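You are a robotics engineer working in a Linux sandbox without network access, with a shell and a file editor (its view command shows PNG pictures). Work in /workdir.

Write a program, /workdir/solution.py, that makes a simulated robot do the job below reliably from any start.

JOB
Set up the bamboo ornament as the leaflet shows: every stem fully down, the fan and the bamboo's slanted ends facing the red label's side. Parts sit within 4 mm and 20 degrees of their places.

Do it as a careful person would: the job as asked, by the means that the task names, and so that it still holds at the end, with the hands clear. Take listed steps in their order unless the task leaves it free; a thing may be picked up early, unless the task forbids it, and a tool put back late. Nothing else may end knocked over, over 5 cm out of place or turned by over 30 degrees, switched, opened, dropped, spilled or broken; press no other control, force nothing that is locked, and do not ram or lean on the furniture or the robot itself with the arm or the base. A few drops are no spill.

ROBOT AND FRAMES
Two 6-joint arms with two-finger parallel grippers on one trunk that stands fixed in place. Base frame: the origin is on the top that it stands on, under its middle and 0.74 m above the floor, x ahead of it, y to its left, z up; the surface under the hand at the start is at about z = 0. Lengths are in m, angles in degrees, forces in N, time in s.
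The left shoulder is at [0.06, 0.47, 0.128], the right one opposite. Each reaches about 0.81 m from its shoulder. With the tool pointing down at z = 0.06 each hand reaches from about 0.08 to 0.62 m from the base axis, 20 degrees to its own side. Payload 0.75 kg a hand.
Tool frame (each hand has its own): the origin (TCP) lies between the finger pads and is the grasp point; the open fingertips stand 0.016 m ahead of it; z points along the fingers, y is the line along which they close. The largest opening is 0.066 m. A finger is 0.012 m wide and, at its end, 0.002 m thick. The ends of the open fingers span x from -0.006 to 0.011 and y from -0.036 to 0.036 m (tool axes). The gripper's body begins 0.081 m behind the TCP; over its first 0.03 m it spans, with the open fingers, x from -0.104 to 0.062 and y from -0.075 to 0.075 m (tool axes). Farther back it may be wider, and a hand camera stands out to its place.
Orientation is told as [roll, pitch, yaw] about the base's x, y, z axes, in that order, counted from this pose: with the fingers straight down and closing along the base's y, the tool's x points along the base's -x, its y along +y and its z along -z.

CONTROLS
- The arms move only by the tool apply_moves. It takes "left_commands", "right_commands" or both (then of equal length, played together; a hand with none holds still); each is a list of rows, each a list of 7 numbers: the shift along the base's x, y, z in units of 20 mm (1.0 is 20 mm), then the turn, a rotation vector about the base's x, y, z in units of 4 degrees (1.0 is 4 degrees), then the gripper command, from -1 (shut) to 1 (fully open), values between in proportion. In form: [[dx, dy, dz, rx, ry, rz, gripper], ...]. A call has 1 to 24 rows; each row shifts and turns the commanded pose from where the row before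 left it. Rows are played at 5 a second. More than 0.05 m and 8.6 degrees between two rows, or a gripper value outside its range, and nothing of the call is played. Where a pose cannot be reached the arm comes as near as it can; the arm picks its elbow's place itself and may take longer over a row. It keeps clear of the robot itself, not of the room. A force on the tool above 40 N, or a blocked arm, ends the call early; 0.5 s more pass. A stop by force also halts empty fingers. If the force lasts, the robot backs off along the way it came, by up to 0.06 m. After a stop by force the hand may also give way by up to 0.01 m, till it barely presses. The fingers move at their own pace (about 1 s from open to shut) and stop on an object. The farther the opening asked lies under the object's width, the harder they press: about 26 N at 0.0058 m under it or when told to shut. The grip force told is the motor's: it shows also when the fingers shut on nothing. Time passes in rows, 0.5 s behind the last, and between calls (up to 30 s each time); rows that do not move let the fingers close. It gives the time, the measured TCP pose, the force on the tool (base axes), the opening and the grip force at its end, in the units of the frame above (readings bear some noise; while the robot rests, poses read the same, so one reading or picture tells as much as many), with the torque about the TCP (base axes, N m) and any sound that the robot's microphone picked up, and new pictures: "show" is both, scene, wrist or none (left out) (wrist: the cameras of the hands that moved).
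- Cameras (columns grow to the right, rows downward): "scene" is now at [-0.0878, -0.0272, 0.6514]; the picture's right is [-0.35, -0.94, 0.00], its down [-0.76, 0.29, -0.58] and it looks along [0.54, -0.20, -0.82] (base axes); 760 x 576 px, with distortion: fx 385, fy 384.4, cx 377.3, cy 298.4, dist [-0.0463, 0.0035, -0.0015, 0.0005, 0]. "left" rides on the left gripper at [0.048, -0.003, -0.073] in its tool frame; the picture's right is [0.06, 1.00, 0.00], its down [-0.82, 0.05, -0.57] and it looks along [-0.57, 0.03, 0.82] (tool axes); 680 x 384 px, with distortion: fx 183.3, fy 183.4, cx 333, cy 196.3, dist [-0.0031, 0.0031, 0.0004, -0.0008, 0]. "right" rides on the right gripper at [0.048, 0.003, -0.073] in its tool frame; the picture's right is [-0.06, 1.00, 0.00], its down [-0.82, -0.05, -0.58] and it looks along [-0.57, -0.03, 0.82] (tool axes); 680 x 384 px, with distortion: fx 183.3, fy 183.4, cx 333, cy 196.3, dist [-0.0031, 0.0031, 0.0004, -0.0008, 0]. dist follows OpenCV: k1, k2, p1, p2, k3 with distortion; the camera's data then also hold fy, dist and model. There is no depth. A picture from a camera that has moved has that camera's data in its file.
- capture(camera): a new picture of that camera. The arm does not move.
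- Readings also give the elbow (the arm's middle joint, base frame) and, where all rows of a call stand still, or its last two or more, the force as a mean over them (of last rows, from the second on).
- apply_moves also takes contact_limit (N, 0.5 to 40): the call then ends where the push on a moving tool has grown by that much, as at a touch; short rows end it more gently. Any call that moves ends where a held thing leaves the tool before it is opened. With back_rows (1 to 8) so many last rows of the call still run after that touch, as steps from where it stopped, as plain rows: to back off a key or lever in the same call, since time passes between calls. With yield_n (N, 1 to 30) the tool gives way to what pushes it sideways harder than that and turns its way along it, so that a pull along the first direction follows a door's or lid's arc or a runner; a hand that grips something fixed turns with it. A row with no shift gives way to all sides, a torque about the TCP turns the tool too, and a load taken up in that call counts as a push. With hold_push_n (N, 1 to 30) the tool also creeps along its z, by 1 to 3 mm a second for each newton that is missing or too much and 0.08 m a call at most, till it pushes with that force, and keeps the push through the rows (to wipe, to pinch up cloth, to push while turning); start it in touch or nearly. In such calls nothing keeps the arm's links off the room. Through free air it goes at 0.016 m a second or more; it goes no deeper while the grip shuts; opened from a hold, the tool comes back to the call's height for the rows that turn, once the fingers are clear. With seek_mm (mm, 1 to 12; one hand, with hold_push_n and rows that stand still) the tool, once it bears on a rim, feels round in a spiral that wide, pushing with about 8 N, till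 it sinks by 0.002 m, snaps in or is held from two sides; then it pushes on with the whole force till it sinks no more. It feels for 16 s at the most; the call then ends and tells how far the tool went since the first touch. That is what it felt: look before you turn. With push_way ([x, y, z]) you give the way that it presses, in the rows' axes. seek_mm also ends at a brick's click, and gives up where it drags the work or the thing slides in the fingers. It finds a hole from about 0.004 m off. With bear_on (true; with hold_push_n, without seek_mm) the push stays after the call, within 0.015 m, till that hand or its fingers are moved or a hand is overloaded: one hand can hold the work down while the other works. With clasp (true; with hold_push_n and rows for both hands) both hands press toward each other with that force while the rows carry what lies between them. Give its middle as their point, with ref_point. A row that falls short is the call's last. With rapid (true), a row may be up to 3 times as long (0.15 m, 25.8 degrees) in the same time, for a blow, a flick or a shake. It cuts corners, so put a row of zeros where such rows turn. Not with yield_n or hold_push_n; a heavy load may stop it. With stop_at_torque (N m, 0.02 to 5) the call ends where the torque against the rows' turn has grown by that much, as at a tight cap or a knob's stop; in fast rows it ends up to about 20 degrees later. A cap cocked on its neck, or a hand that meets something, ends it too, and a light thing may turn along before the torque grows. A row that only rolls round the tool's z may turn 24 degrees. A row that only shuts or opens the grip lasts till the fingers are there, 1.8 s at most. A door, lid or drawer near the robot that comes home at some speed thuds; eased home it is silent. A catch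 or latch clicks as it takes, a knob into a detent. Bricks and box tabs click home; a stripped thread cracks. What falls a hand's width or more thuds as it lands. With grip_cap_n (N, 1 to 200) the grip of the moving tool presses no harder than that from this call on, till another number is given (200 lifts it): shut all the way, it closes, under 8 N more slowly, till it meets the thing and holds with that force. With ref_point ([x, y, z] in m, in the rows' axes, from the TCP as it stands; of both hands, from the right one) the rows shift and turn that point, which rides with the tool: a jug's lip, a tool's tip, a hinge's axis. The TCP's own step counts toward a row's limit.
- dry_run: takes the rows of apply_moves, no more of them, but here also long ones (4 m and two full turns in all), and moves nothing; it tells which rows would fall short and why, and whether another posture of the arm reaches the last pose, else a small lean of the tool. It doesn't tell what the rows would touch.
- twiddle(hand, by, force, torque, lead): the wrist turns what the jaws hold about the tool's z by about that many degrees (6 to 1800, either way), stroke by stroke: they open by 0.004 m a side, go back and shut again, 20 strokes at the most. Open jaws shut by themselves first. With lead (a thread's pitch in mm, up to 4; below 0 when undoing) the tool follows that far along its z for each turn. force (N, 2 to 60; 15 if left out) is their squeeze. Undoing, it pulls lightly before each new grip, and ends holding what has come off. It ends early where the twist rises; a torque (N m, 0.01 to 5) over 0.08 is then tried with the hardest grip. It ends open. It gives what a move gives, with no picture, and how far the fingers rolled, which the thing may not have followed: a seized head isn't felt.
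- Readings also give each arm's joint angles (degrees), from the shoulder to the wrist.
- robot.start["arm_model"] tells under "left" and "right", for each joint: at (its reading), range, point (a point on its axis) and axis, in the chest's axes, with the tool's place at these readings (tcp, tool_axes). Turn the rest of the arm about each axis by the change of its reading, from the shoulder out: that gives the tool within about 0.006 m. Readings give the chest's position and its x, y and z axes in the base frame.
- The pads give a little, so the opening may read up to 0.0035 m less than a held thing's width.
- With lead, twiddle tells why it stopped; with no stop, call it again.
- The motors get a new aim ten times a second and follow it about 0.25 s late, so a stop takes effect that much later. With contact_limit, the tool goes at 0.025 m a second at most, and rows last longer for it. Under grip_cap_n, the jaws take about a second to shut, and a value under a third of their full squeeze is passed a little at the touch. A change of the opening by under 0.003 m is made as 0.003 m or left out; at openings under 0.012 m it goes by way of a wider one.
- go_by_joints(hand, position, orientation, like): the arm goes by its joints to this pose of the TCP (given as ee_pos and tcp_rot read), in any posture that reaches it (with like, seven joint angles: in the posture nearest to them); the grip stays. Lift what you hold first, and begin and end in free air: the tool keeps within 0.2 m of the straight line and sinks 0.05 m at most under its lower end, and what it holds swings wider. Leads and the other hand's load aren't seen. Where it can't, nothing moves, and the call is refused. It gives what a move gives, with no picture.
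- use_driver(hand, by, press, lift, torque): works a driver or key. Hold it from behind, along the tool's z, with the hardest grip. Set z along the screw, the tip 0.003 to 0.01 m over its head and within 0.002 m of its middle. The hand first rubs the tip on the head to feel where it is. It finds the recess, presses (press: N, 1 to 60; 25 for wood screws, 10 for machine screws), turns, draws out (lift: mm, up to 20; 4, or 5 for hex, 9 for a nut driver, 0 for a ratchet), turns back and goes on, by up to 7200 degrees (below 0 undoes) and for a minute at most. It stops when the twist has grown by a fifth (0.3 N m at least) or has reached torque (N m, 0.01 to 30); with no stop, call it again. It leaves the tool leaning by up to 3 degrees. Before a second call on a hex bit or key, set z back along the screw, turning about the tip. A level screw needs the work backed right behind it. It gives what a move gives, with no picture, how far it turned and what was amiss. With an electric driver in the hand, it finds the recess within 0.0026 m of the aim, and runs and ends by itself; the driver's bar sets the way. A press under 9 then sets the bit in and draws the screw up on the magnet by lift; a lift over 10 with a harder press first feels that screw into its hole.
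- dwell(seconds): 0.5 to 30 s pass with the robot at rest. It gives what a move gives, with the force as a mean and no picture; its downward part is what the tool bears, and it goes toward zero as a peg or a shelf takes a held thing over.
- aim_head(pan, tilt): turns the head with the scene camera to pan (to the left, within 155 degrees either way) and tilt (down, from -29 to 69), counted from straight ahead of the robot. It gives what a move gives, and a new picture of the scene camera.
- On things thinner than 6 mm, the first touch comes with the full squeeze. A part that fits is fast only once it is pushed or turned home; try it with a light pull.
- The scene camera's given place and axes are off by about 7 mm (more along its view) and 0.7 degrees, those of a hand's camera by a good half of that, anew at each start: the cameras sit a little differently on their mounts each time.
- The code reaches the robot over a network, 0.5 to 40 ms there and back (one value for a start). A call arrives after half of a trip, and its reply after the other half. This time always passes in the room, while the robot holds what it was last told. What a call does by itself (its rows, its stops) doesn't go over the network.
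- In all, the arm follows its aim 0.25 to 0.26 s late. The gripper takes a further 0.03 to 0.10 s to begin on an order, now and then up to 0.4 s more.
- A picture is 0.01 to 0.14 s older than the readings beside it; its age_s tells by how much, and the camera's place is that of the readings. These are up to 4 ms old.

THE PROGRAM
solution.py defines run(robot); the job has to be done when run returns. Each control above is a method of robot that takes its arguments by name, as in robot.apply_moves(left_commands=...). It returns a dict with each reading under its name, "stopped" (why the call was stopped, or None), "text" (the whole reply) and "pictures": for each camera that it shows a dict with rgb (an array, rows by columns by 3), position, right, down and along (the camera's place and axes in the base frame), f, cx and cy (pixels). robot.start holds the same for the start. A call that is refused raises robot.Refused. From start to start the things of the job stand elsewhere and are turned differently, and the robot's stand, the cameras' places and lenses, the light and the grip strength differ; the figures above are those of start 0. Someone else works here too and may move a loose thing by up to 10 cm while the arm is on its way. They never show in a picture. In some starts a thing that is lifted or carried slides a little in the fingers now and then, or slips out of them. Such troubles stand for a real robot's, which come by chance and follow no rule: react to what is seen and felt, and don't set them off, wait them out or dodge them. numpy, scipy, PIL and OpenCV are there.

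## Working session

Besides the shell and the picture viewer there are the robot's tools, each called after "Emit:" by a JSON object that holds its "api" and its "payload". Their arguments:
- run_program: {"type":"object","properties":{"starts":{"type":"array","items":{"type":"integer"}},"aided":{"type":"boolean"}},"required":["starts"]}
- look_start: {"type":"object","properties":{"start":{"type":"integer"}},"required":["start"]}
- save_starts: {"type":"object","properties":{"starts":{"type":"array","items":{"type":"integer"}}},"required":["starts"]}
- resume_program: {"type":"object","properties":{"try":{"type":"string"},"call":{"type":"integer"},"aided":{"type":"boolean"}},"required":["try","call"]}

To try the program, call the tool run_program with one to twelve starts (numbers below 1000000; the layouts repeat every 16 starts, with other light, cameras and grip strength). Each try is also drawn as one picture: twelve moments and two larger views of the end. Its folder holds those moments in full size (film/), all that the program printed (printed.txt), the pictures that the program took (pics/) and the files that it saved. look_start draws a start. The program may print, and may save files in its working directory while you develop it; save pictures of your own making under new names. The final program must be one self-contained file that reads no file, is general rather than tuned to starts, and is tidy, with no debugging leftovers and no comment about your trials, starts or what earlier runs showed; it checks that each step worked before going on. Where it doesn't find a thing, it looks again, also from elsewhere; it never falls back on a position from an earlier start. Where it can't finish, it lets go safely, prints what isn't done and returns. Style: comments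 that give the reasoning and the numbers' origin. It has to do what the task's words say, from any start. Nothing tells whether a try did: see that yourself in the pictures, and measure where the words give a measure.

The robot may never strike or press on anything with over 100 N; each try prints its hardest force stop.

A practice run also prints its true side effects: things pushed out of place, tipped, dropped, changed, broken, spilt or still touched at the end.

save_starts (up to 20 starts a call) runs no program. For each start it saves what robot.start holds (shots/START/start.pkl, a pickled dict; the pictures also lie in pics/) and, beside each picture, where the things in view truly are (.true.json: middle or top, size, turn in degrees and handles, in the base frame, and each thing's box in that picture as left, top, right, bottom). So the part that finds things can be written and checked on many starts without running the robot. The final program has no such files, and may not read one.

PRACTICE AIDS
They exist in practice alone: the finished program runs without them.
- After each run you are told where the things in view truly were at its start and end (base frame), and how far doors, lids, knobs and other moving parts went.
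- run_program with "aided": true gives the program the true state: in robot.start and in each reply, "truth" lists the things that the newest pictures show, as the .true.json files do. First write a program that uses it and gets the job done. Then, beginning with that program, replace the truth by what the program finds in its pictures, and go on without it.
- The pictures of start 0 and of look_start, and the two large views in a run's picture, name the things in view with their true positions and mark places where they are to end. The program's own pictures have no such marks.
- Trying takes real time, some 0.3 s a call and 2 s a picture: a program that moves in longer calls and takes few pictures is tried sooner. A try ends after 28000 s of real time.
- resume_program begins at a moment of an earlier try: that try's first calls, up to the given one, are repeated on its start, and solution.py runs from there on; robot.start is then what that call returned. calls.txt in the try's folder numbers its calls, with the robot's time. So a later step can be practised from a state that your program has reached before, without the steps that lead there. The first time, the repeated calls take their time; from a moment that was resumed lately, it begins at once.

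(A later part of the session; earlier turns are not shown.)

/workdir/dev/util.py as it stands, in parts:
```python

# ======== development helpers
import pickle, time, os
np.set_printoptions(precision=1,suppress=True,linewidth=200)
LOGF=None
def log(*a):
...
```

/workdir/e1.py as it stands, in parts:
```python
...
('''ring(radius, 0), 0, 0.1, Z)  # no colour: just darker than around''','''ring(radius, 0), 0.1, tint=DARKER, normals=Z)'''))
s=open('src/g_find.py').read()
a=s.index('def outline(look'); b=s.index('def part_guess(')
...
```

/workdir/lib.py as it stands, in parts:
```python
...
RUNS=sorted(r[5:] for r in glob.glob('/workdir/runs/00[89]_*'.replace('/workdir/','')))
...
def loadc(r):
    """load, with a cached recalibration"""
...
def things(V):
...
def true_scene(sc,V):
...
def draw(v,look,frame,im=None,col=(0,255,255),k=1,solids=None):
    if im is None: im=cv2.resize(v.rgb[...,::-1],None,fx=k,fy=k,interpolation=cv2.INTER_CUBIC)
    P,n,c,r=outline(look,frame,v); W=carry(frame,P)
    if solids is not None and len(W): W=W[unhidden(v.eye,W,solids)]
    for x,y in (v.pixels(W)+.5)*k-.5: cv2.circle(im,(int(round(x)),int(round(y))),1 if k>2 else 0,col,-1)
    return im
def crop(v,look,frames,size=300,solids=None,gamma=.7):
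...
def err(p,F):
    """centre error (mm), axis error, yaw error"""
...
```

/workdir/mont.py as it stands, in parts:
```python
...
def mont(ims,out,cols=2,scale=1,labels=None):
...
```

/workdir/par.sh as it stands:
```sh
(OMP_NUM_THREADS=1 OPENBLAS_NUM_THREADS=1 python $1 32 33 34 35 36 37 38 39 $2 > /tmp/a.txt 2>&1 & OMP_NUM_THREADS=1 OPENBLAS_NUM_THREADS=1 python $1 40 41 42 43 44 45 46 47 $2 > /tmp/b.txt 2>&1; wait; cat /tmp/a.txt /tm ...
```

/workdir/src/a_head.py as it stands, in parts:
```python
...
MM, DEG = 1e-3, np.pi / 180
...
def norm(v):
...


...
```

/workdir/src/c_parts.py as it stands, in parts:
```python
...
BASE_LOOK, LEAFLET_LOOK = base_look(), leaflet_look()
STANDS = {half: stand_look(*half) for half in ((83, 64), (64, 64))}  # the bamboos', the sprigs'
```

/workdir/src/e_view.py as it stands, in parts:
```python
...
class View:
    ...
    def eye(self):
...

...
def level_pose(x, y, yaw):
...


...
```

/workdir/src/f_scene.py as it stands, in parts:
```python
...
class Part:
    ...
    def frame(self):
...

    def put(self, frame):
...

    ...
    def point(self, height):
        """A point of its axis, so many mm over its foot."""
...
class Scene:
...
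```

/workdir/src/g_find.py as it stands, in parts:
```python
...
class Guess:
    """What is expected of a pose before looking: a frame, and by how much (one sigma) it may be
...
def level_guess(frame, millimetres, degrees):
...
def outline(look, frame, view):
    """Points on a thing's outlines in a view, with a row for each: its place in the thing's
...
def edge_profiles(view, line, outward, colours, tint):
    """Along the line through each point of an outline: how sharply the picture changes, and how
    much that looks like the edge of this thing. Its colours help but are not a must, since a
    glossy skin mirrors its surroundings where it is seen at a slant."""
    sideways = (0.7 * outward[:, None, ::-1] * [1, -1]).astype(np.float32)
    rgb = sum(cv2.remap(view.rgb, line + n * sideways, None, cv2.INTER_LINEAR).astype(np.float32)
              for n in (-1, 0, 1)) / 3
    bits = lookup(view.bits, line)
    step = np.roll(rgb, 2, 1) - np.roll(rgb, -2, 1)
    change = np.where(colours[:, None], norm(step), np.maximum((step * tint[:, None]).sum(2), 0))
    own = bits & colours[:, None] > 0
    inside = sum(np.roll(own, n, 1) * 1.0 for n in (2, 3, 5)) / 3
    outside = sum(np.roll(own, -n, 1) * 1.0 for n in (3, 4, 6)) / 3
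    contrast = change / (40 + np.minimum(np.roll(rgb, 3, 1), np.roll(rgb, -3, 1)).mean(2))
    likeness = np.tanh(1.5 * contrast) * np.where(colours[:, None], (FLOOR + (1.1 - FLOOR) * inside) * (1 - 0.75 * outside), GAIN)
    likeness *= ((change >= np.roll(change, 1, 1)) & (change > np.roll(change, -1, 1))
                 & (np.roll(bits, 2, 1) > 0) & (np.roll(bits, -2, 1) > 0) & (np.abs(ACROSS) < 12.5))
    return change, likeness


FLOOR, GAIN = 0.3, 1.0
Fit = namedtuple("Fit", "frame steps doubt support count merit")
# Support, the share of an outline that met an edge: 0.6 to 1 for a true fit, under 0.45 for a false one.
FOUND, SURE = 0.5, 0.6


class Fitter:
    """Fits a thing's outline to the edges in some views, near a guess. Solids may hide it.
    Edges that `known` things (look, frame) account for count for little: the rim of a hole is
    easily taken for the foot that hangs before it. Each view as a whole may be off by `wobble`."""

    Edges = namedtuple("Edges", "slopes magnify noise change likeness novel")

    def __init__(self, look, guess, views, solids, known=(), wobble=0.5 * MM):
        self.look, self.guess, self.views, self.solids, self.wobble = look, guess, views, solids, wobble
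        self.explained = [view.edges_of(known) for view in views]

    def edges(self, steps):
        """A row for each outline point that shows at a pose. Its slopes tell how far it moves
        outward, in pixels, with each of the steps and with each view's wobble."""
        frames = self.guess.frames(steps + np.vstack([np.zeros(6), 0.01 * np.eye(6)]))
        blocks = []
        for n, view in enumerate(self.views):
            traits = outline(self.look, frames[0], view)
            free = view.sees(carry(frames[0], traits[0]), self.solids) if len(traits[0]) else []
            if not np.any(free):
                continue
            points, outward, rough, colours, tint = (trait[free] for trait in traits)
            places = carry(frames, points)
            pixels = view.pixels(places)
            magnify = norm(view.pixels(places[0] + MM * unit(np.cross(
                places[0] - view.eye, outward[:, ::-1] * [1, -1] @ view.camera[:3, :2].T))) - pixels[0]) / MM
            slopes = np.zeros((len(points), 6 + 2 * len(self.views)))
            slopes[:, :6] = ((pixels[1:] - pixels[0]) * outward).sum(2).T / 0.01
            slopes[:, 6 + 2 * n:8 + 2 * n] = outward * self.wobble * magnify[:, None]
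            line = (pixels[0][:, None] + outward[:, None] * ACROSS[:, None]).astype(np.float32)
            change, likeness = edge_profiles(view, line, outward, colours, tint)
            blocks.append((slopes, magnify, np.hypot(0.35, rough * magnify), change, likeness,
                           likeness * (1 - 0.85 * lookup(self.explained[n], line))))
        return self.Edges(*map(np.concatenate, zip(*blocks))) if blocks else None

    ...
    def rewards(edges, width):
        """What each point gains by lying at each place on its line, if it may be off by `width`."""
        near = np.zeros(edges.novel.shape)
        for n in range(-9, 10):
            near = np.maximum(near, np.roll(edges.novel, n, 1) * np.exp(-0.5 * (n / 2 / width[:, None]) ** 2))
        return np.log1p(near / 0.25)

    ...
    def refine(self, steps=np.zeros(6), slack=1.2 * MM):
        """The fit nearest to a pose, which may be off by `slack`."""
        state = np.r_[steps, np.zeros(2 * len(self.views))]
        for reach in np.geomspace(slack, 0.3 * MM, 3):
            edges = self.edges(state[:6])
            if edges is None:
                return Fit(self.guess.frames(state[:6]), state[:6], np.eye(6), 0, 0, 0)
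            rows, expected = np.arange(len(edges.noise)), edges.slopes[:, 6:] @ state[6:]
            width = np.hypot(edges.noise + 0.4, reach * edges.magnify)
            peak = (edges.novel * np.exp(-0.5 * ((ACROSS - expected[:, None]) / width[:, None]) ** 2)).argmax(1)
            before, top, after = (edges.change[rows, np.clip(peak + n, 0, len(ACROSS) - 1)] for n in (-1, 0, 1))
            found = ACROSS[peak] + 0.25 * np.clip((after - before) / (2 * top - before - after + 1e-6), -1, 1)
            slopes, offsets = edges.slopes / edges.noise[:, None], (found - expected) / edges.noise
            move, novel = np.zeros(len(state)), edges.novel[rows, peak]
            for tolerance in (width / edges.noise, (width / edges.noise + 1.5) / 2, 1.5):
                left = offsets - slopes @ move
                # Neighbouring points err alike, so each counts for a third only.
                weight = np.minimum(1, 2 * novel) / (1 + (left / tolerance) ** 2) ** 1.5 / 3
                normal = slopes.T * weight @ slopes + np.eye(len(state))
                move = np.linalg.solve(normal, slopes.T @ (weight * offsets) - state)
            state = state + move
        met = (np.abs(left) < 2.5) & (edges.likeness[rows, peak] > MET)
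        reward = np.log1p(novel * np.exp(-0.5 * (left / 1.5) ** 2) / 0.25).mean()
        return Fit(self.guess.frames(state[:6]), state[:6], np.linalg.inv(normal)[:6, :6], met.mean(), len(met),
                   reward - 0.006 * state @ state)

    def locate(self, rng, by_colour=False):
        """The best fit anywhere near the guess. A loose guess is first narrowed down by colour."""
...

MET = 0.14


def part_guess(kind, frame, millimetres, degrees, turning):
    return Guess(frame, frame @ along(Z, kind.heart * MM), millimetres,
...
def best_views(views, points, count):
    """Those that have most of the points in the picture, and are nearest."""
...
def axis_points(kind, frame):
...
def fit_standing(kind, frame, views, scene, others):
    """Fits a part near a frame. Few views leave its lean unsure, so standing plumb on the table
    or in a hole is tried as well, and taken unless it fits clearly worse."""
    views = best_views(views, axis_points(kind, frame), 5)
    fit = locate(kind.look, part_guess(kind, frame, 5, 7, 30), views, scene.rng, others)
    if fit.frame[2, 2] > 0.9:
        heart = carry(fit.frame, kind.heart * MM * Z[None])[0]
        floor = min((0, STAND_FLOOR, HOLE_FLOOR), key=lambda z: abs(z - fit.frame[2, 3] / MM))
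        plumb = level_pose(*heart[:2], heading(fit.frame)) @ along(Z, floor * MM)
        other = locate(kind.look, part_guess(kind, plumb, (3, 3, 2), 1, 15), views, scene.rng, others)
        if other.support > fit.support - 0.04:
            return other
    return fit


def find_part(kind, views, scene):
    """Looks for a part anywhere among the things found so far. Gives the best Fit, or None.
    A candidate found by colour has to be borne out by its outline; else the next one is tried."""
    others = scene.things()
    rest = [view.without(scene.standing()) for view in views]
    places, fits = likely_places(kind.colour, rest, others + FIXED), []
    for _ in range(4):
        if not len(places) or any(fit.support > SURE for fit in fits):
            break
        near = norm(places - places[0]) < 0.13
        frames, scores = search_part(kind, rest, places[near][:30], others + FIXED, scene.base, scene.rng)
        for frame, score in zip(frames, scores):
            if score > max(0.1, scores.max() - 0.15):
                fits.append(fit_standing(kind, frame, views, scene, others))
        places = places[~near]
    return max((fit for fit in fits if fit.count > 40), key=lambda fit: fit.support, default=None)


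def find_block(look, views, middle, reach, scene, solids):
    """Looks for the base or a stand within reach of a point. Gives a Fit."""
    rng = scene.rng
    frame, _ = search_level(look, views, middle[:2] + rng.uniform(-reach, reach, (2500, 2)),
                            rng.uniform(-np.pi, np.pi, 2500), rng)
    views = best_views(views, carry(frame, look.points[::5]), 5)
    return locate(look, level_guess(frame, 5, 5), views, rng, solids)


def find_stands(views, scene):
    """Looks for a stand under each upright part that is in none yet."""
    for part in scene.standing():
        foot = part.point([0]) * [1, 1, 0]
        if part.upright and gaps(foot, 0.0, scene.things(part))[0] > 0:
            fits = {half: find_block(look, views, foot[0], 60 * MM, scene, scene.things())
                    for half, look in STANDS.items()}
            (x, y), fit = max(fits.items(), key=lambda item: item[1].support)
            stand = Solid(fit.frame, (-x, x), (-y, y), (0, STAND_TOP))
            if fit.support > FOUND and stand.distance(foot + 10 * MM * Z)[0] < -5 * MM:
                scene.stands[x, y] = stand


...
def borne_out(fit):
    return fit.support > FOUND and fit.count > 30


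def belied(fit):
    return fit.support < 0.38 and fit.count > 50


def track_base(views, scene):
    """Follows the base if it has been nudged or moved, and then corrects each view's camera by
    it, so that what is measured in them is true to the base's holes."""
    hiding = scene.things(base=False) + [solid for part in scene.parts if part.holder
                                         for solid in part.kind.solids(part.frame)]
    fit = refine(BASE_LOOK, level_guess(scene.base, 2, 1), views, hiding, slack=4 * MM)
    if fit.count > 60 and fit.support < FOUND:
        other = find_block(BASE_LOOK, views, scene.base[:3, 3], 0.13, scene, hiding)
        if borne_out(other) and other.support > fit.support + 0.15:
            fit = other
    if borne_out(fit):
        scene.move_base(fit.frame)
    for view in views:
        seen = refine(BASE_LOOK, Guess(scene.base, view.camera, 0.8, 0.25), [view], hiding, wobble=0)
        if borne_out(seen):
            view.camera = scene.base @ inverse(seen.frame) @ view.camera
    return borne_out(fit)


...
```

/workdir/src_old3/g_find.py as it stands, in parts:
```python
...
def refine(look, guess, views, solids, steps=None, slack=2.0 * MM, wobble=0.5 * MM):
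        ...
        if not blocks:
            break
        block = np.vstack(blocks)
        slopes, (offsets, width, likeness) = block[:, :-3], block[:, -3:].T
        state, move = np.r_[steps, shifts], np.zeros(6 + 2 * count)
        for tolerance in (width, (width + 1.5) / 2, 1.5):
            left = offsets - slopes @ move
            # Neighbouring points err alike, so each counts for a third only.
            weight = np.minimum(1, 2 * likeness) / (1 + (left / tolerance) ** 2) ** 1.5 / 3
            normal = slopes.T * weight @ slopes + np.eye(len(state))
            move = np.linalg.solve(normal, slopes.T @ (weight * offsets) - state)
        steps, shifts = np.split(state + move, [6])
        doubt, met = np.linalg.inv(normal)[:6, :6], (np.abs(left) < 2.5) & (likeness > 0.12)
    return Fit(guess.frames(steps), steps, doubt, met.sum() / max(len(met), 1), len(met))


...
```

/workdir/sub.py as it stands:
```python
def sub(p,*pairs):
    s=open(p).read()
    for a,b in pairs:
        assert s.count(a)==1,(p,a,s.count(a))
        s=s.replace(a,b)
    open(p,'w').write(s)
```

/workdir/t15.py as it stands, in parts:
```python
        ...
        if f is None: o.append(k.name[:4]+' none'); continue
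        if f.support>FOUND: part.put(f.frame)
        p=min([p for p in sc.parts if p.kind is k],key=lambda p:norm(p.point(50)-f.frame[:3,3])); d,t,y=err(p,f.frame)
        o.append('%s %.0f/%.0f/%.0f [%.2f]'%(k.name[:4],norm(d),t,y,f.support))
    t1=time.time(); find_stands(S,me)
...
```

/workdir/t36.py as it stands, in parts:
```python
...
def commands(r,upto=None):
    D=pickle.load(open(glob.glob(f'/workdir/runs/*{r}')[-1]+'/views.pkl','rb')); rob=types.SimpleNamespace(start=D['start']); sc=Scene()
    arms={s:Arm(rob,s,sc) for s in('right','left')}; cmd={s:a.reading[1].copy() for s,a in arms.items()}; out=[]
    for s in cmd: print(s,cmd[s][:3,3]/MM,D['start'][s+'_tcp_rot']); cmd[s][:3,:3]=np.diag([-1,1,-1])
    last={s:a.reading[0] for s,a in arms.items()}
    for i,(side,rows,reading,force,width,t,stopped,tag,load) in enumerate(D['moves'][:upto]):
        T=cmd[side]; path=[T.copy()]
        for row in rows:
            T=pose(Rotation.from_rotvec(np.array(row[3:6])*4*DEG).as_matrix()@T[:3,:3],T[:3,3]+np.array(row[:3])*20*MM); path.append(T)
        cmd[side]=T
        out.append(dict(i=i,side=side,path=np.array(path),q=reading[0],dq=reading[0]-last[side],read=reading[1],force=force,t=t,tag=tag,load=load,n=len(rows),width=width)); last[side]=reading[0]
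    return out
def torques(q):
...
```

```bash
cd /workdir && cat > e3.py <<'EOF'
from sub import sub
sub('src/g_find.py',
("""    likeness = np.tanh(1.5 * contrast) * np.where(colours[:, None], (FLOOR + (1.1 - FLOOR) * inside) * (1 - 0.75 * outside), GAIN)
""","""    likeness = np.tanh(1.5 * contrast) * np.where(colours[:, None], (0.3 + 0.8 * inside) * (1 - 0.75 * outside), 1)
"""),
("""FLOOR, GAIN = 0.3, 1.0
Fit = namedtuple("Fit", "frame steps doubt support count merit")
# Support, the share of an outline that met an edge: 0.6 to 1 for a true fit, under 0.45 for a false one.
FOUND, SURE = 0.5, 0.6
""","""Fit = namedtuple("Fit", "frame steps doubt count merit")
# Merit tells how well an outline lies on edges: over 0.6 for a true fit, mostly under 0.45 for a false one.
FOUND, SURE = 0.5, 0.6
"""),
('''"slopes magnify noise change likeness novel")''','''"slopes magnify noise change likeness")'''),
("""change, likeness,
                           likeness * (1""","""change,
                           likeness * (1"""),
("near = np.zeros(edges.novel.shape)","near = np.zeros(edges.likeness.shape)"),
("np.roll(edges.novel, n, 1)","np.roll(edges.likeness, n, 1)"),
("np.eye(6), 0, 0, 0)","np.eye(6), 0, 0)"),
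("peak = (edges.novel *","peak = (edges.likeness *"),
("move, novel = np.zeros(len(state)), edges.novel[rows, peak]","move, likeness = np.zeros(len(state)), edges.likeness[rows, peak]"),
("np.minimum(1, 2 * novel)","np.minimum(1, 2 * likeness)"),
("""        met = (np.abs(left) < 2.5) & (edges.likeness[rows, peak] > MET)
        reward = np.log1p(novel *""","""        reward = np.log1p(likeness *"""),
("met.mean(), len(met),\n","len(rows),\n"),
("""MET = 0.14


""",""),
("""    fit = locate(kind.look, part_guess(kind, frame, 5, 7, 30), views, scene.rng, others)
""","""    fit = Fitter(kind.look, part_guess(kind, frame, 5, 7, 30), views, others).locate(scene.rng, by_colour=True)
"""),
("""        other = locate(kind.look, part_guess(kind, plumb, (3, 3, 2), 1, 15), views, scene.rng, others)
        if other.support > fit.support - 0.04:
""","""        other = Fitter(kind.look, part_guess(kind, plumb, (3, 3, 2), 1, 15), views, others).locate(scene.rng)
        if other.merit > fit.merit - 0.04:
"""),
("any(fit.support > SURE for fit in fits)","any(fit.merit > SURE for fit in fits)"),
("if fit.count > 40), key=lambda fit: fit.support,","if fit.count > 40), key=lambda fit: fit.merit,"),
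("    return locate(look, level_guess(frame, 5, 5), views, rng, solids)","    return Fitter(look, level_guess(frame, 5, 5), views, solids).locate(rng)"),
("item[1].support","item[1].merit"),
("if fit.support > FOUND and stand","if fit.merit > FOUND and stand"),
("return fit.support > FOUND and fit.count > 30","return fit.merit > FOUND and fit.count > 30"),
("return fit.support < 0.38 and","return fit.merit < 0.42 and"),
("""    fit = refine(BASE_LOOK, level_guess(scene.base, 2, 1), views, hiding, slack=4 * MM)
    if fit.count > 60 and fit.support < FOUND:""","""    fit = Fitter(BASE_LOOK, level_guess(scene.base, 2, 1), views, hiding).refine(slack=4 * MM)
    if fit.count > 60 and fit.merit < FOUND:"""),
("other.support > fit.support + 0.15","other.merit > fit.merit + 0.15"),
("seen = refine(BASE_LOOK, Guess(scene.base, view.camera, 0.8, 0.25), [view], hiding, wobble=0)","seen = Fitter(BASE_LOOK, Guess(scene.base, view.camera, 0.8, 0.25), [view], hiding, wobble=0).refine()"),
)
sub('lib.py',("P,n,c,r=outline(look,frame,v); W","P=outline(look,frame,v)[0]; W"))
sub('t15.py',("if f.support>FOUND","if f.merit>FOUND"),("f.support))","f.merit))"))
EOF
python e3.py && time bash par.sh t15.py | cut -c1-330
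```

```text
32 tall 1/1/1 [0.82]; midd 1/1/-2 [0.78]; pine 1/1/0 [1.04]; pine 0/1/0 [1.12]; shor 2/1/2 [0.73]; plum 1/1/0 [0.77]; berr 1/0/0 [1.15]; gold 1/0/-1 [0.79]; kale 1/0/0 [1.17] 16.6s 3.8s [((83, 64), [1.0, 0.0, -180.0]), ((64, 64), [-1.0, -0.0, -90.0])]
33 tall 1/0/1 [0.76]; midd 1/1/-2 [0.76]; pine 2/2/0 [1.05]; pine 1/1/0 [0.97]; shor 1/1/1 [0.72]; plum 2/16/0 [0.91]; berr 1/2/0 [1.13]; gold 3/3/-1 [0.83]; kale 1/0/0 [1.16] 12.1s 4.2s [((83, 64), [-0.0, 0.0, -180.0]), ((64, 64), [-0.0, -1.0, 0.0])]
34 tall 1/1/1 [0.70]; midd 1/0/-2 [0.33]; pine 1/1/0 [1.26]; pine 1/0/0 [1.08]; shor 55/0/-95 [0.24]; plum 1/0/0 [0.89]; berr 0/0/0 [1.18]; gold none; kale 1/0/0 [0.94] 11.0s 3.9s [((64, 64), [-0.0, 0.0, 90.0])]
35 tall 3/0/-2 [0.73]; midd 5/2/-2 [0.59]; pine 2/1/0 [1.05]; pine 2/2/0 [0.88]; shor 3/1/2 [0.67]; plum 3/1/0 [0.74]; berr 2/0/0 [1.06]; gold 641/0/-45 [0.44]; kale 1/0/0 [0.92] 22.1s 3.5s [((83, 64), [-1.0, 0.0, 1.0]), ((64, 64), [2.0, 1.0, -89.0])]
36 tall 2/0/2 [0.72]; midd 1/1/0 [0.71]; pine 1/3/0 [0.92]; pine 1/1/0 [0.96]; shor 1/1/1 [0.74]; plum 1/0/0 [0.75]; berr 1/0/0 [1.10]; gold 4/3/-1 [0.67]; kale 2/0/0 [1.16] 10.6s 3.9s [((83, 64), [0.0, -0.0, 180.0]), ((64, 64), [-1.0, -0.0, -0.0])]
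37 tall 2/0/1 [0.84]; midd 1/0/-2 [0.76]; pine 2/0/0 [0.97]; pine 2/180/0 [1.05]; shor 1/1/2 [0.71]; plum 3/0/0 [0.78]; berr 2/0/0 [1.11]; gold 1/0/0 [0.70]; kale 2/0/0 [1.32] 9.5s 4.4s [((83, 64), [2.0, 1.0, 180.0]), ((64, 64), [-3.0, -1.0, -90.0])]
38 tall 2/1/1 [0.78]; midd 1/0/-2 [0.66]; pine 6/7/0 [0.99]; pine 0/2/0 [0.88]; shor 2/1/2 [0.62]; plum 2/0/0 [0.84]; berr 1/0/0 [1.16]; gold 2/4/-4 [0.70]; kale 1/0/0 [1.31] 12.4s 3.7s [((83, 64), [0.0, -1.0, 1.0]), ((64, 64), [-0.0, -0.0, -89.0])]
39 tall 1/0/-1 [0.64]; midd 1/1/-1 [0.59]; pine 1/1/0 [0.92]; pine 1/1/0 [1.06]; shor 30/10/32 [0.22]; plum 1/0/0 [0.72]; berr 1/0/0 [1.06]; gold 1/0/-0 [0.74]; kale 24/81/0 [0.82] 11.7s 3.3s [((83, 64), [0.0, -1.0, 0.0]), ((64, 64), [1.0, -0.0, -180.0])]
40 tall 1/0/-1 [0.93]; midd 2/0/-2 [0.83]; pine 1/0/0 [1.15]; pine 1/1/0 [1.10]; shor 2/1/2 [0.83]; plum 2/0/0 [0.85]; berr 1/0/0 [1.12]; gold 1/6/2 [0.89]; kale 1/0/0 [1.29] 13.7s 3.7s [((83, 64), [-0.0, 0.0, -0.0]), ((64, 64), [-0.0, -1.0, 0.0])]
41 tall 4/1/1 [0.69]; midd 2/0/-0 [0.66]; pine 1/1/0 [1.13]; pine 57/161/0 [0.69]; shor 2/1/-44 [0.42]; plum 3/0/0 [0.84]; berr 1/0/0 [1.25]; gold 3/1/1 [0.66]; kale 3/0/0 [1.22] 11.9s 4.4s [((83, 64), [3.0, -1.0, -1.0]), ((64, 64), [-2.0, -1.0, -90.0])]
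42 tall 3/0/-1 [0.94]; midd 2/0/-2 [0.88]; pine 1/1/0 [1.14]; pine 3/1/0 [1.17]; shor 3/1/1 [0.81]; plum 4/1/0 [0.96]; berr 3/0/0 [1.22]; gold 2/5/0 [1.04]; kale 2/0/0 [1.31] 12.1s 5.0s [((83, 64), [-2.0, 1.0, -179.0]), ((64, 64), [2.0, 2.0, -180.0])]
43 tall 1/0/-0 [0.83]; midd 2/1/-2 [0.72]; pine 1/0/0 [1.16]; pine 1/1/0 [1.01]; shor 1/1/1 [0.75]; plum 1/1/0 [0.71]; berr 1/0/0 [1.12]; gold 1/0/-0 [0.59]; kale 28/29/0 [0.61] 16.9s 2.6s [((83, 64), [-0.0, 1.0, 0.0]), ((64, 64), [1.0, 0.0, -89.0])]
44 tall 3/0/2 [0.76]; midd 1/0/1 [0.69]; pine 2/1/0 [1.04]; pine 3/1/0 [1.18]; shor 3/1/-149 [0.30]; plum 1/0/0 [0.91]; berr 2/0/0 [1.17]; gold 2/0/0 [0.66]; kale 2/0/0 [1.28] 13.0s 5.9s [((83, 64), [2.0, 0.0, 180.0]), ((64, 64), [-0.0, -0.0, -90.0])]
45 tall 1/0/1 [0.77]; midd 86/27/-121 [0.29]; pine 2/1/0 [1.21]; pine 5/21/0 [0.93]; shor 1/1/0 [0.44]; plum 1/1/0 [0.84]; berr 0/0/0 [1.19]; gold 0/0/0 [0.79]; kale 1/0/0 [1.36] 23.2s 3.8s [((83, 64), [-1.0, -0.0, -0.0]), ((64, 64), [-0.0, -0.0, 0.0])]
46 tall 1/1/2 [0.76]; midd 0/0/-1 [0.81]; pine 1/1/0 [1.11]; pine 73/92/0 [1.02]; shor 1/0/1 [0.74]; plum 1/0/0 [0.76]; berr 1/0/0 [1.19]; gold 0/4/-2 [0.80]; kale 1/0/0 [1.09] 9.1s 3.6s [((83, 64), [-0.0, -1.0, 179.0]), ((64, 64), [-0.0, -1.0, -90.0])]
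47 tall 1/0/1 [0.68]; midd 1/1/-0 [0.61]; pine 0/1/0 [1.17]; pine 1/1/0 [1.13]; shor 1/0/0 [0.64]; plum 2/0/0 [0.79]; berr 1/0/0 [1.19]; gold 1/0/-0 [0.75]; kale 1/0/0 [1.39] 9.1s 3.5s [((83, 64), [-0.0, -1.0, -180.0]), ((64, 64), [1.0, 0.0, -89.0])]
real	2m29.583s
user	4m49.748s
sys	0m1.209s
```

```bash
cd /workdir && cat > t44.py <<'EOF'
from lib import *
ims=[];lab=[]
for rr,name in (('46','pine'),('41','pine'),('39','kale'),('43','kale'),('45','pine'),('38','pine')):
    r=[x for x in RUNS if x[-2:]==rr][0]
    sc,arms,V=loadc(r); true_scene(sc,V); S=[v for v in V if v.tag=='survey']
    me=Scene(); me.base=sc.base; me.leaflet=sc.leaflet
    me.parts=[p for p in sc.parts if name not in p.kind.name]+[p for p in me.parts if name in p.kind.name]
    worst=None
    for part in me.parts:
        if not part.lost: continue
        k=part.kind; f=find_part(k,S,me); part.put(f.frame)
        p=min([p for p in sc.parts if p.kind is k],key=lambda p:norm(p.point(50)-f.frame[:3,3])); d,t,y=err(p,f.frame)
        print(rr,k.name,d.round(),round(t),round(f.merit,2),f.count,f.frame[:3,3].round(3),f.frame[:3,2].round(2),p.frame[:3,2].round(2))
        if worst is None or norm(d)>worst[0]: worst=(norm(d),f,p)
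    _,f,p=worst
    for v in best_views(S,axis_points(k,f.frame),4): ims.append(crop(v,k.look,[f.frame,p.frame],240)); lab.append(rr)
mont(ims,'v/a.png',8,1,lab)
EOF
python t44.py
```

```text
46 pine sprig [-0.  1.  0.] 1 1.11 211 [ 0.5 -0.5  0. ] [-0.6  0.8 -0. ] [-0.6  0.8  0. ]
46 pine sprig [-49. -54.  -1.] 92 1.02 202 [ 0.4 -0.4  0. ] [-0.8 -0.6 -0. ] [-0.6  0.8  0. ]
41 pine sprig [ 1. -1. -0.] 1 1.13 313 [ 0.2 -0.3  0. ] [-0.2 -1.  -0. ] [-0.2 -1.   0. ]
41 pine sprig [-42. -36.  -8.] 160 0.59 135 [ 0.3 -0.6 -0. ] [0.7 0.7 0.2] [-0.8 -0.5  0. ]
39 kale rosette [24. -9. -3.] 82 0.8 200 [ 0.2  0.1 -0. ] [-0.6 -0.2  0.8] [ 0.7 -0.   0.7]
43 kale rosette [ 17. -26.   0.] 23 0.6 172 [ 0.3  0.1 -0. ] [-0.3  0.3  0.9] [-0.4  0.6  0.7]
45 pine sprig [ 0. -1.  1.] 1 1.21 325 [ 0.2 -0.1  0. ] [ 0.3 -0.9 -0. ] [ 0.3 -0.9  0. ]
45 pine sprig [ 0. -1. -2.] 2 1.0 177 [ 0.4 -0.5  0. ] [-1.  -0.1  0. ] [-1.  -0.1  0. ]
38 pine sprig [-0.  1. -1.] 0 1.04 278 [ 0.2 -0.1  0. ] [ 1. -0.  0.] [ 1. -0.  0.]
38 pine sprig [-0. -0.  0.] 2 0.95 193 [ 0.3 -0.4  0. ] [ 0.5 -0.8 -0. ] [ 0.5 -0.9  0. ]
```

View /workdir/v/a.png

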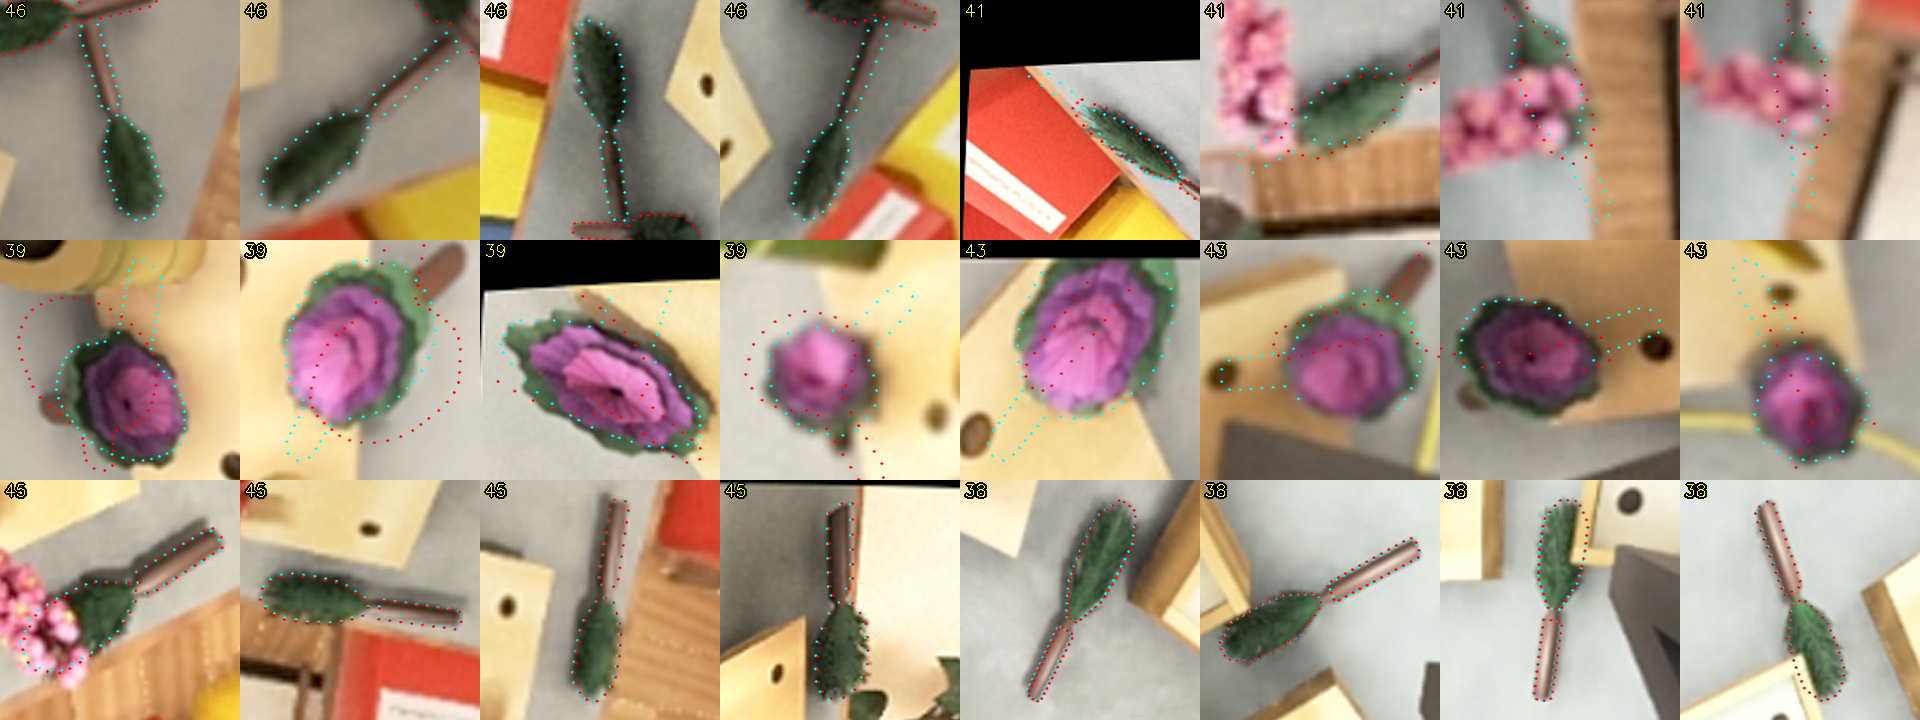

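```bash
cd /workdir && grep -n "" runs/012_start0/log.txt | sed -n 1,95p | cut -c1-260
```

```text
1:[0 c0 cpu1] survey 
2:[83 c21 cpu8] take_stock 15
3:    find tall bamboo 15 0.63/523 [295.7 120.6   6.7] [0. 0. 1.]
4:    find middle bamboo 15 0.66/603 [337.6  19.5   6.5] [-0.  0.  1.]
5:    find pine sprig 15 0.87/277 [ 373.2 -278.3   15.2] [ 0.2 -1.  -0. ]
6:    find pine sprig 15 0.83/242 [ 149.6 -331.7   14.6] [-0.2  1.   0. ]
7:    find short bamboo 15 0.61/395 [316.1  71.6   6.1] [ 0. -0.  1.]
8:    find plum blossom sprig 15 0.68/232 [ 235.2 -392.8    5.4] [-0.  0.  1.]
9:    find berry sprig 15 0.81/223 [ 236.9 -320.6    5.6] [ 0. -0.  1.]
10:    find gold fan 15 0.65/212 [262.7   7.1   4.9] [-0. -0.  1.]
11:    find kale rosette 15 0.93/164 [191.   92.5   0.8] [-0.  0.  1.]
12:     take_stock -> 
13:       short bamboo [316.8  72.1   6.4] [-0. -0.  1.] -116 
14:       middle bamboo [337.4  19.7   6.5] [-0.  0.  1.] 0 
15:       tall bamboo [296.5 120.9   6.9] [0. 0. 1.] -32 
16:       pine sprig [ 373.2 -278.3   15.1] [ 0.2 -1.  -0. ] -171 
17:       pine sprig [ 149.6 -331.7   14.5] [-0.2  1.   0. ] 11 
18:       berry sprig [ 237.  -320.4    5.5] [ 0. -0.  1.] -117 
19:       plum blossom sprig [ 235.1 -393.1    5.5] [-0.  0.  1.] -23 
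20:       gold fan [262.7   7.4   5.5] [-0. -0.  1.] 154 
21:       kale rosette [191.   92.5   0.8] [-0.  0.  1.] -19 
22:       stands [((83, 64), array([284.3,  58.4])), ((64, 64), array([ 274. , -357.4]))] leaflet (array([ 459. , -141.9]), -81)
23:     survey -> ([0.25, 0.26, 0.31, 0.33, 0.29, 0.31, 0.3, 0.45, 0.48, 0.31, 0.43, 0.32, 0.46, 0.33, 0.31], array([ 301.9, -158.5]), np.float64(-108.9286494402771), [array([ 0.7,  0.2, -0.3, -2. , -0.3, -1.8]), array([ 0.2, -0. , -0.4, -0.7,  0. , -3.4])])
24:[83 c21 cpu42] fill ================ 0 short bamboo
25:     first_grasp -> cost 2.7
26:[83 c21 cpu43] pick ('right', 'short bamboo', 'h86 t60 d-7 az130', 'TRUE-me [ 0.2 -0.   0.1] tilt 0/1 yaw -118.0/-116')
27:      fit#40 short bamboo [15] 0.77/161 [ 0.2 -0.5 -0.4  1.1  0.4 -2.6]
28:       settle [ 5.6 -4.3  4.2 -1.5  1.3 -2.2] 4 [ 1.1 -0.3  0.7  0.2  0.   0. ]
29:       settle [-0.4  0.1  0.  -0.1  0.1  0.3] 0 [-0.4  0.1  0.  -0.1  0.1  0.3]
30:       shut 26.0 25.9
31:     pick -> width 26.0 force [ 0.7  0.1 -5.1]
32:     seating -> cost 0.1
33:[136 c34 cpu45] insert ('right', 'turned 0')
34:      fit#41 short bamboo [16, 17] 0.77/193 [1.4 0.6 1.1 0.  0.8 1. ]
35:     sight -> foot [-0.1  1.6 42.8] axis [ 0.7 -1.8] TRUE-me [ 0.2 -1.  -1.2] tilt 2/2 yaw -110.0/-108
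36:       settle [-18.3  -1.4  -9.7  -1.4  -0.    1.4] 2 [ 0.2 -0.8 -0.4  0.1 -0.2 -0. ]
37:      fit#42 short bamboo [18, 19] 0.71/221 [-1.1 -0.6 -1.5 -0.2 -0.2 -1.1]
38:     sight -> foot [-0.7 -1.5  8.9] axis [-0.2  0.1] TRUE-me [0.6 0.1 0.6] tilt 1/0 yaw -110.0/-110
39:     lower (0.2 -0.4 4.4|4.0) (0.2 -0.7 -0.8|3.5) (0.6 -0.3 -5.4|3.5) (-0.2 -0.2 -10.0|4.0) (-0.7 -0.2 -15.4|4.5) (-0.2 -0.4 -21.3|4.1)
40:      fit#43 short bamboo [20, 21] 0.77/262 [ 0.   0.2 -0.1 -0.1 -0.2 -1.3]
41:     sight -> foot [  0.4  -0.5 -21.6] axis [-0.2  1.1] TRUE-me [ 0.6 -0.   0.1] tilt 2/1 yaw -110.0/-111
42:      fit#44 short bamboo [22, 23] 0.70/296 [ 0.2  0.3 -0.2  0.3  0.1 -4.9]
43:     check -> short bamboo True z -0.2 yaw -6.6 TRUE-me [-0.2 -0.   0.7] tilt 0/0 yaw -115.0/-115
44:[166 c55 cpu49] fill ================ 1 middle bamboo
45:     first_grasp -> cost 1.0
46:[166 c55 cpu50] pick ('right', 'middle bamboo', 'h116 t20 d0 az40', 'TRUE-me [-0.8 -0.1  0. ] tilt 0/0 yaw 2.0/0')
47:      fit#45 middle bamboo [24] 0.77/195 [-0.6  0.6  1.   1.8 -1.   2.2]
48:       settle [ 1.  -1.1  9.   2.   3.   2.3] 1 [ 3.8  0.6 10.7  0.4  1.2 -0. ]
49:       settle [ 2.4 -0.1  3.2 -0.1  0.2 -0.2] 1 [ 2.2 -1.   2.3  0.2  0.4 -0.2]
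50:       shut 26.0 26.3
51:     pick -> width 25.8 force [-0.6 -0.4 -4.7]
52:     seating -> cost 0.7
53:[186 c65 cpu51] insert ('right', 'turned 0')
54:      fit#46 middle bamboo [25, 26] 0.71/224 [-0.6  0.4  1.6  0.8  0.3 -0.3]
55:     sight -> foot [12.4  4.8 43.2] axis [-2.   2.5] TRUE-me [ 0.2 -1.7 -2.6] tilt 2/3 yaw -110.0/-109
56:       settle [ -1.5  10.9 -22.   -0.9  -3.1   0.5] 2 [-0.2  0.3  1.1  0.1 -0.   0.1]
57:      fit#47 middle bamboo [27, 28] 0.68/235 [ 1.1 -0.1 -2.  -0.2  1.  -1.7]
58:     sight -> foot [-1.6 -1.3  8.9] axis [ 0.6 -0.6] TRUE-me [ 0.5 -1.3 -1.4] tilt 1/1 yaw -110.0/-111
59:     lower (-0.8 -0.1 8.7|-1.2) (-0.2 -1.4 4.9|2.2) (-0.3 -0.7 2.1|2.9) (-0.9 -0.8 -4.0|3.1) (-0.8 -0.9 -9.7|3.8) (-1.1 -1.2 -16.0|3.6) (-1.1 -1.6 -21.7|2.7)
60:      fit#48 middle bamboo [29, 30] 0.71/214 [ 0.9 -0.  -0.6  1.3  0.3 -0.3]
61:     sight -> foot [  1.5  -0.9 -22.8] axis [-0.2 -1.3] TRUE-me [-0.5  0.2 -0.7] tilt 2/1 yaw -110.0/-111
62:      fit#49 middle bamboo [31, 32] 0.74/295 [ 0.  -0.1  0.1  0.5 -0.5 -1.7]
63:     check -> middle bamboo True z 0.1 yaw -4.4 TRUE-me [ 0.2 -0.4  0.4] tilt 0/1 yaw -112.0/-113
64:[224 c86 cpu61] fill ================ 2 tall bamboo
65:     first_grasp -> cost 2.3
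66:[224 c86 cpu62] pick ('right', 'tall bamboo', 'h146 t40 d0 az70', 'TRUE-me [ 0.8  1.1 -0.4] tilt 0/0 yaw -33.0/-32')
67:[224 c86 cpu65] recover ('TROUBLE', NoWay('no free way for the left arm'), [0.0559, 0.0659])
68:     first_grasp -> cost 2.4
69:[224 c86 cpu66] pick ('right', 'tall bamboo', 'h146 t40 d0 az70', 'TRUE-me [ 0.8  1.1 -0.4] tilt 0/0 yaw -33.0/-32')
70:      fit#50 tall bamboo [33] 0.82/196 [ 0.5  2.2 -0.2  2.9 -1.  -2.4]
71:       settle [ 3.1 -1.1  5.  -1.5  4.7 -2. ] 2 [ 0.3 -1.2  1.8  0.5 -0.   0.1]
72:       settle [-0.8  0.1 -1.3 -0.4 -0.2 -0.2] 0 [-0.8  0.1 -1.3 -0.4 -0.2 -0.2]
73:       shut 26.0 26.2
74:     pick -> width 26.0 force [-1.4 -8.  -5.2]
75:     seating -> cost 0.9
76:[253 c96 cpu68] insert ('right', 'turned 0')
77:      fit#51 tall bamboo [34, 35] 0.77/213 [-0.2  0.3 -0.6 -0.4  1.2 -0.6]
78:     sight -> foot [12.1 -0.3 32.5] axis [-0.2  1.1] TRUE-me [ 0.4 -0.5  0.1] tilt 0/1 yaw -108.0/-109
79:       settle [-12.4   9.3  -2.8   0.7  -0.9  -0.3] 1 [-0.4  0.7 -0.2  0.   0.1 -0.3]
80:      fit#52 tall bamboo [36, 37] 0.81/186 [-0.4 -0.1  0.3  0.9  1.4  0.1]
81:     sight -> foot [-3.3  3.7 10.7] axis [ 0.6 -1.5] TRUE-me [ 1.6 -2.2 -0.2] tilt 1/2 yaw -108.0/-109
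82:     lower (-1.8 -1.1 6.8|1.0) (0.6 0.1 7.2|0.7) (-0.2 -1.8 2.9|2.8) (-1.0 -1.7 1.6|-1.6) (-0.5 -1.1 0.7|-2.6) (0.9 -0.5 0.4|3.2) (1.8 0.1 0.3|7.7)
83:      fit#53 tall bamboo [38, 39] 0.79/211 [ 0.1 -0.1 -0.  -0.9 -0.2 -0.7]
84:     sight -> foot [ 1.4 -2.7  0.2] axis [ 0.2 -0.8] TRUE-me [ 0.4 -1.   0.3] tilt 1/1 yaw -109.0/-110
85:       settle [-0.2 -1.4  4.2  0.7  1.   1.2] 1 [-0.6 -0.4 -0.5  0.   0.   0.3]
86:      fit#54 tall bamboo [40, 41] 0.77/212 [ 0.7 -0.2  0.2 -0.9 -0.6 -0.4]
87:     sight -> foot [-0.1 -3.7 13.1] axis [0.1 1.2] TRUE-me [ 1.  -0.4 -0.5] tilt 1/1 yaw -108.0/-109
88:     lower (0.2 -1.3 10.2|-2.3) (0.1 1.1 8.1|3.4) (-0.6 -0.6 4.6|2.1) (-0.5 0.1 -0.1|0.8) (-0.6 -1.1 -2.6|5.4) (-0.3 -1.4 -6.2|4.5) (-0.1 -1.4 -11.4|3.2) (-0.7 -1.3 -17.4|1.8)
89:      fit#55 tall bamboo [42, 43] 0.83/171 [ 0.3 -0.  -0.  -0.8 -0.9 -0.4]
90:     sight -> foot [ -0.1  -5.7 -19. ] axis [-0.1  2.7] TRUE-me [ 0.3  1.3 -0.4] tilt 1/3 yaw -108.0/-110
91:       settle [ 2.3  0.9  0.9  2.6 -1.7 -0.5] 1 [-1.1  0.6 -2.2 -0.1  0.   0.1]
92:      fit#56 tall bamboo [44, 45] 0.73/184 [-0.7  0.6  1.   1.7  0.   0.9]
93:     sight -> foot [ 2.1  2.1 10.9] axis [-0.8 -1.2] TRUE-me [-0.7 -0.2 -1.3] tilt 2/1 yaw -107.0/-108
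94:     lower (-0.5 -2.2 6.1|1.0) (0.2 -0.1 5.0|1.5) (-1.3 0.5 1.3|3.0) (0.3 0.0 0.8|2.9) (5.6 -2.9 -0.0|8.0)
95:      fit#57 tall bamboo [46, 47] 0.84/162 [-0.4  0.2 -0.8  0.3  4.3 -0.7]
```

```bash
cd /workdir && cat > t45.py <<'EOF'
from lib import *
for r in (RUNS if len(sys.argv)<2 else [x for x in RUNS if x[-2:] in sys.argv]):
    sc,arms,V=loadc(r); true_scene(sc,V); S=[v for v in V if v.tag=='survey']; o=[]
    hid=sc.things(base=False)
    m=[Fitter(BASE_LOOK,level_guess(sc.base,2,1),[v],hid).refine(slack=4*MM) for v in S]
    o.append('base '+' '.join('%.2f'%f.merit for f in m if f.count>60)[:50])
    m=[Fitter(BASE_LOOK,level_guess(sc.base@level_pose(*sc.rng.normal(0,[.03,.03,.2])),2,1),[v],hid).refine(slack=4*MM) for v in S]
    o.append('false %.2f'%max(f.merit for f in m if f.count>60))
    st=sc.stands; sc.stands={}
    for h,s in st.items():
        fs={hh:find_block(l,S,s.frame[:3,3]+[.02,.02,0],60*MM,sc,sc.things()) for hh,l in STANDS.items()}
        o.append('%d: '%h[0]+' '.join('%.2f/%d'%(f.merit,f.count) for f in fs.values()))
    f=[find_block(l,S,np.array([.3,-.3+.1*i,0]) if i<1 else sc.base[:3,3],60*MM,sc,sc.things()+list(st.values())) for i,l in enumerate(STANDS.values())]
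    o.append('nostand '+' '.join('%.2f/%d'%(x.merit,x.count) for x in f))
    print(r[-2:],'; '.join(o))
EOF
time bash par.sh t45.py | cut -c1-230
```

```text
32 base 0.91 0.91 1.15 1.15 1.01 1.24 0.90 1.06 0.95 1.17 ; false 0.55; 64: 0.66/696 1.01/674; 83: 0.90/584 0.73/669; nostand 0.67/683 0.19/286
33 base 0.94 1.02 1.22 1.14 1.12 1.14 1.02 1.19 1.21 1.09 ; false 0.57; 64: 0.43/694 0.58/651; 83: 0.80/629 0.67/552; nostand 0.05/660 0.14/392
34 base 1.04 0.98 1.23 1.00 1.08 1.06 1.04 0.92 1.14 0.92 ; false 0.68; 64: 0.56/673 0.75/658; 83: 0.55/638 0.57/583; nostand 0.56/665 0.09/375
35 base 0.82 0.82 0.92 1.03 1.00 1.09 0.92 0.88 0.93 1.11 ; false 0.46; 64: 0.49/756 0.68/698; 83: 0.60/584 0.53/553; nostand 0.47/739 0.09/399
36 base 0.87 1.04 0.88 1.00 1.07 1.20 1.04 0.88 0.85 0.82 ; false 0.52; 64: 0.67/648 0.92/665; 83: 0.61/651 0.47/672; nostand 0.67/633 0.17/506
37 base 0.97 0.96 1.21 1.07 1.08 1.23 1.11 1.08 0.79 0.93 ; false 0.53; 64: 0.74/674 0.80/680; 83: 0.71/636 0.59/657; nostand 0.75/643 0.37/367
38 base 1.18 1.19 1.22 1.18 1.11 1.19 1.14 1.10 1.07 1.31 ; false 0.83; 64: 0.54/630 0.95/636; 83: 0.60/684 0.49/702; nostand 0.55/615 0.52/464
39 base 0.90 0.90 1.19 1.04 1.07 1.11 0.99 0.92 1.18 1.04 ; false 0.55; 64: 0.52/780 0.67/755; 83: 0.59/534 0.51/475; nostand 0.52/780 0.09/366
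40 base 0.96 0.97 1.15 1.14 1.22 1.01 1.00 1.13 0.98 1.04 ; false 0.60; 64: 0.62/722 0.80/709; 83: 0.79/619 0.67/650; nostand 0.53/716 0.15/351
41 base 1.12 1.09 1.26 1.15 1.16 1.15 1.07 0.98 0.96 0.88 ; false 0.78; 64: 0.64/652 0.83/635; 83: 0.60/598 0.51/516; nostand 0.64/614 0.08/524
42 base 0.84 0.98 0.97 0.96 1.18 1.01 1.06 1.12 1.09 0.95 ; false 0.27; 64: 0.55/674 0.75/688; 83: 1.06/659 0.75/694; nostand 0.53/644 0.38/222
43 base 0.92 0.90 0.87 0.98 0.94 0.81 0.98 0.89 1.17 0.91 ; false 0.56; 64: 0.45/771 0.61/767; 83: 0.65/624 0.50/519; nostand 0.46/765 0.81/126
44 base 0.94 0.92 1.10 0.98 1.03 1.27 1.18 1.08 0.86 0.93 ; false 0.60; 64: 0.70/629 0.95/634; 83: 0.77/665 0.63/566; nostand 0.69/629 0.27/355
45 base 0.85 1.15 1.28 1.20 1.12 1.13 0.91 1.10 1.03 1.28 ; false 0.24; 64: 0.58/750 0.74/737; 83: 0.71/604 0.43/577; nostand 0.59/732 0.16/143
46 base 1.09 1.22 1.03 1.28 1.23 1.15 1.21 1.05 1.11 1.03 ; false 0.72; 64: 0.63/742 1.00/697; 83: 0.83/628 0.72/650; nostand 0.59/730 0.67/177
47 base 1.07 1.17 1.38 1.23 1.26 1.12 1.26 1.13 1.13 1.30 ; false 0.71; 64: 0.76/627 0.90/620; 83: 0.72/655 0.63/623; nostand 0.76/626 0.22/392
real	0m49.998s
user	1m34.685s
sys	0m1.211s
```

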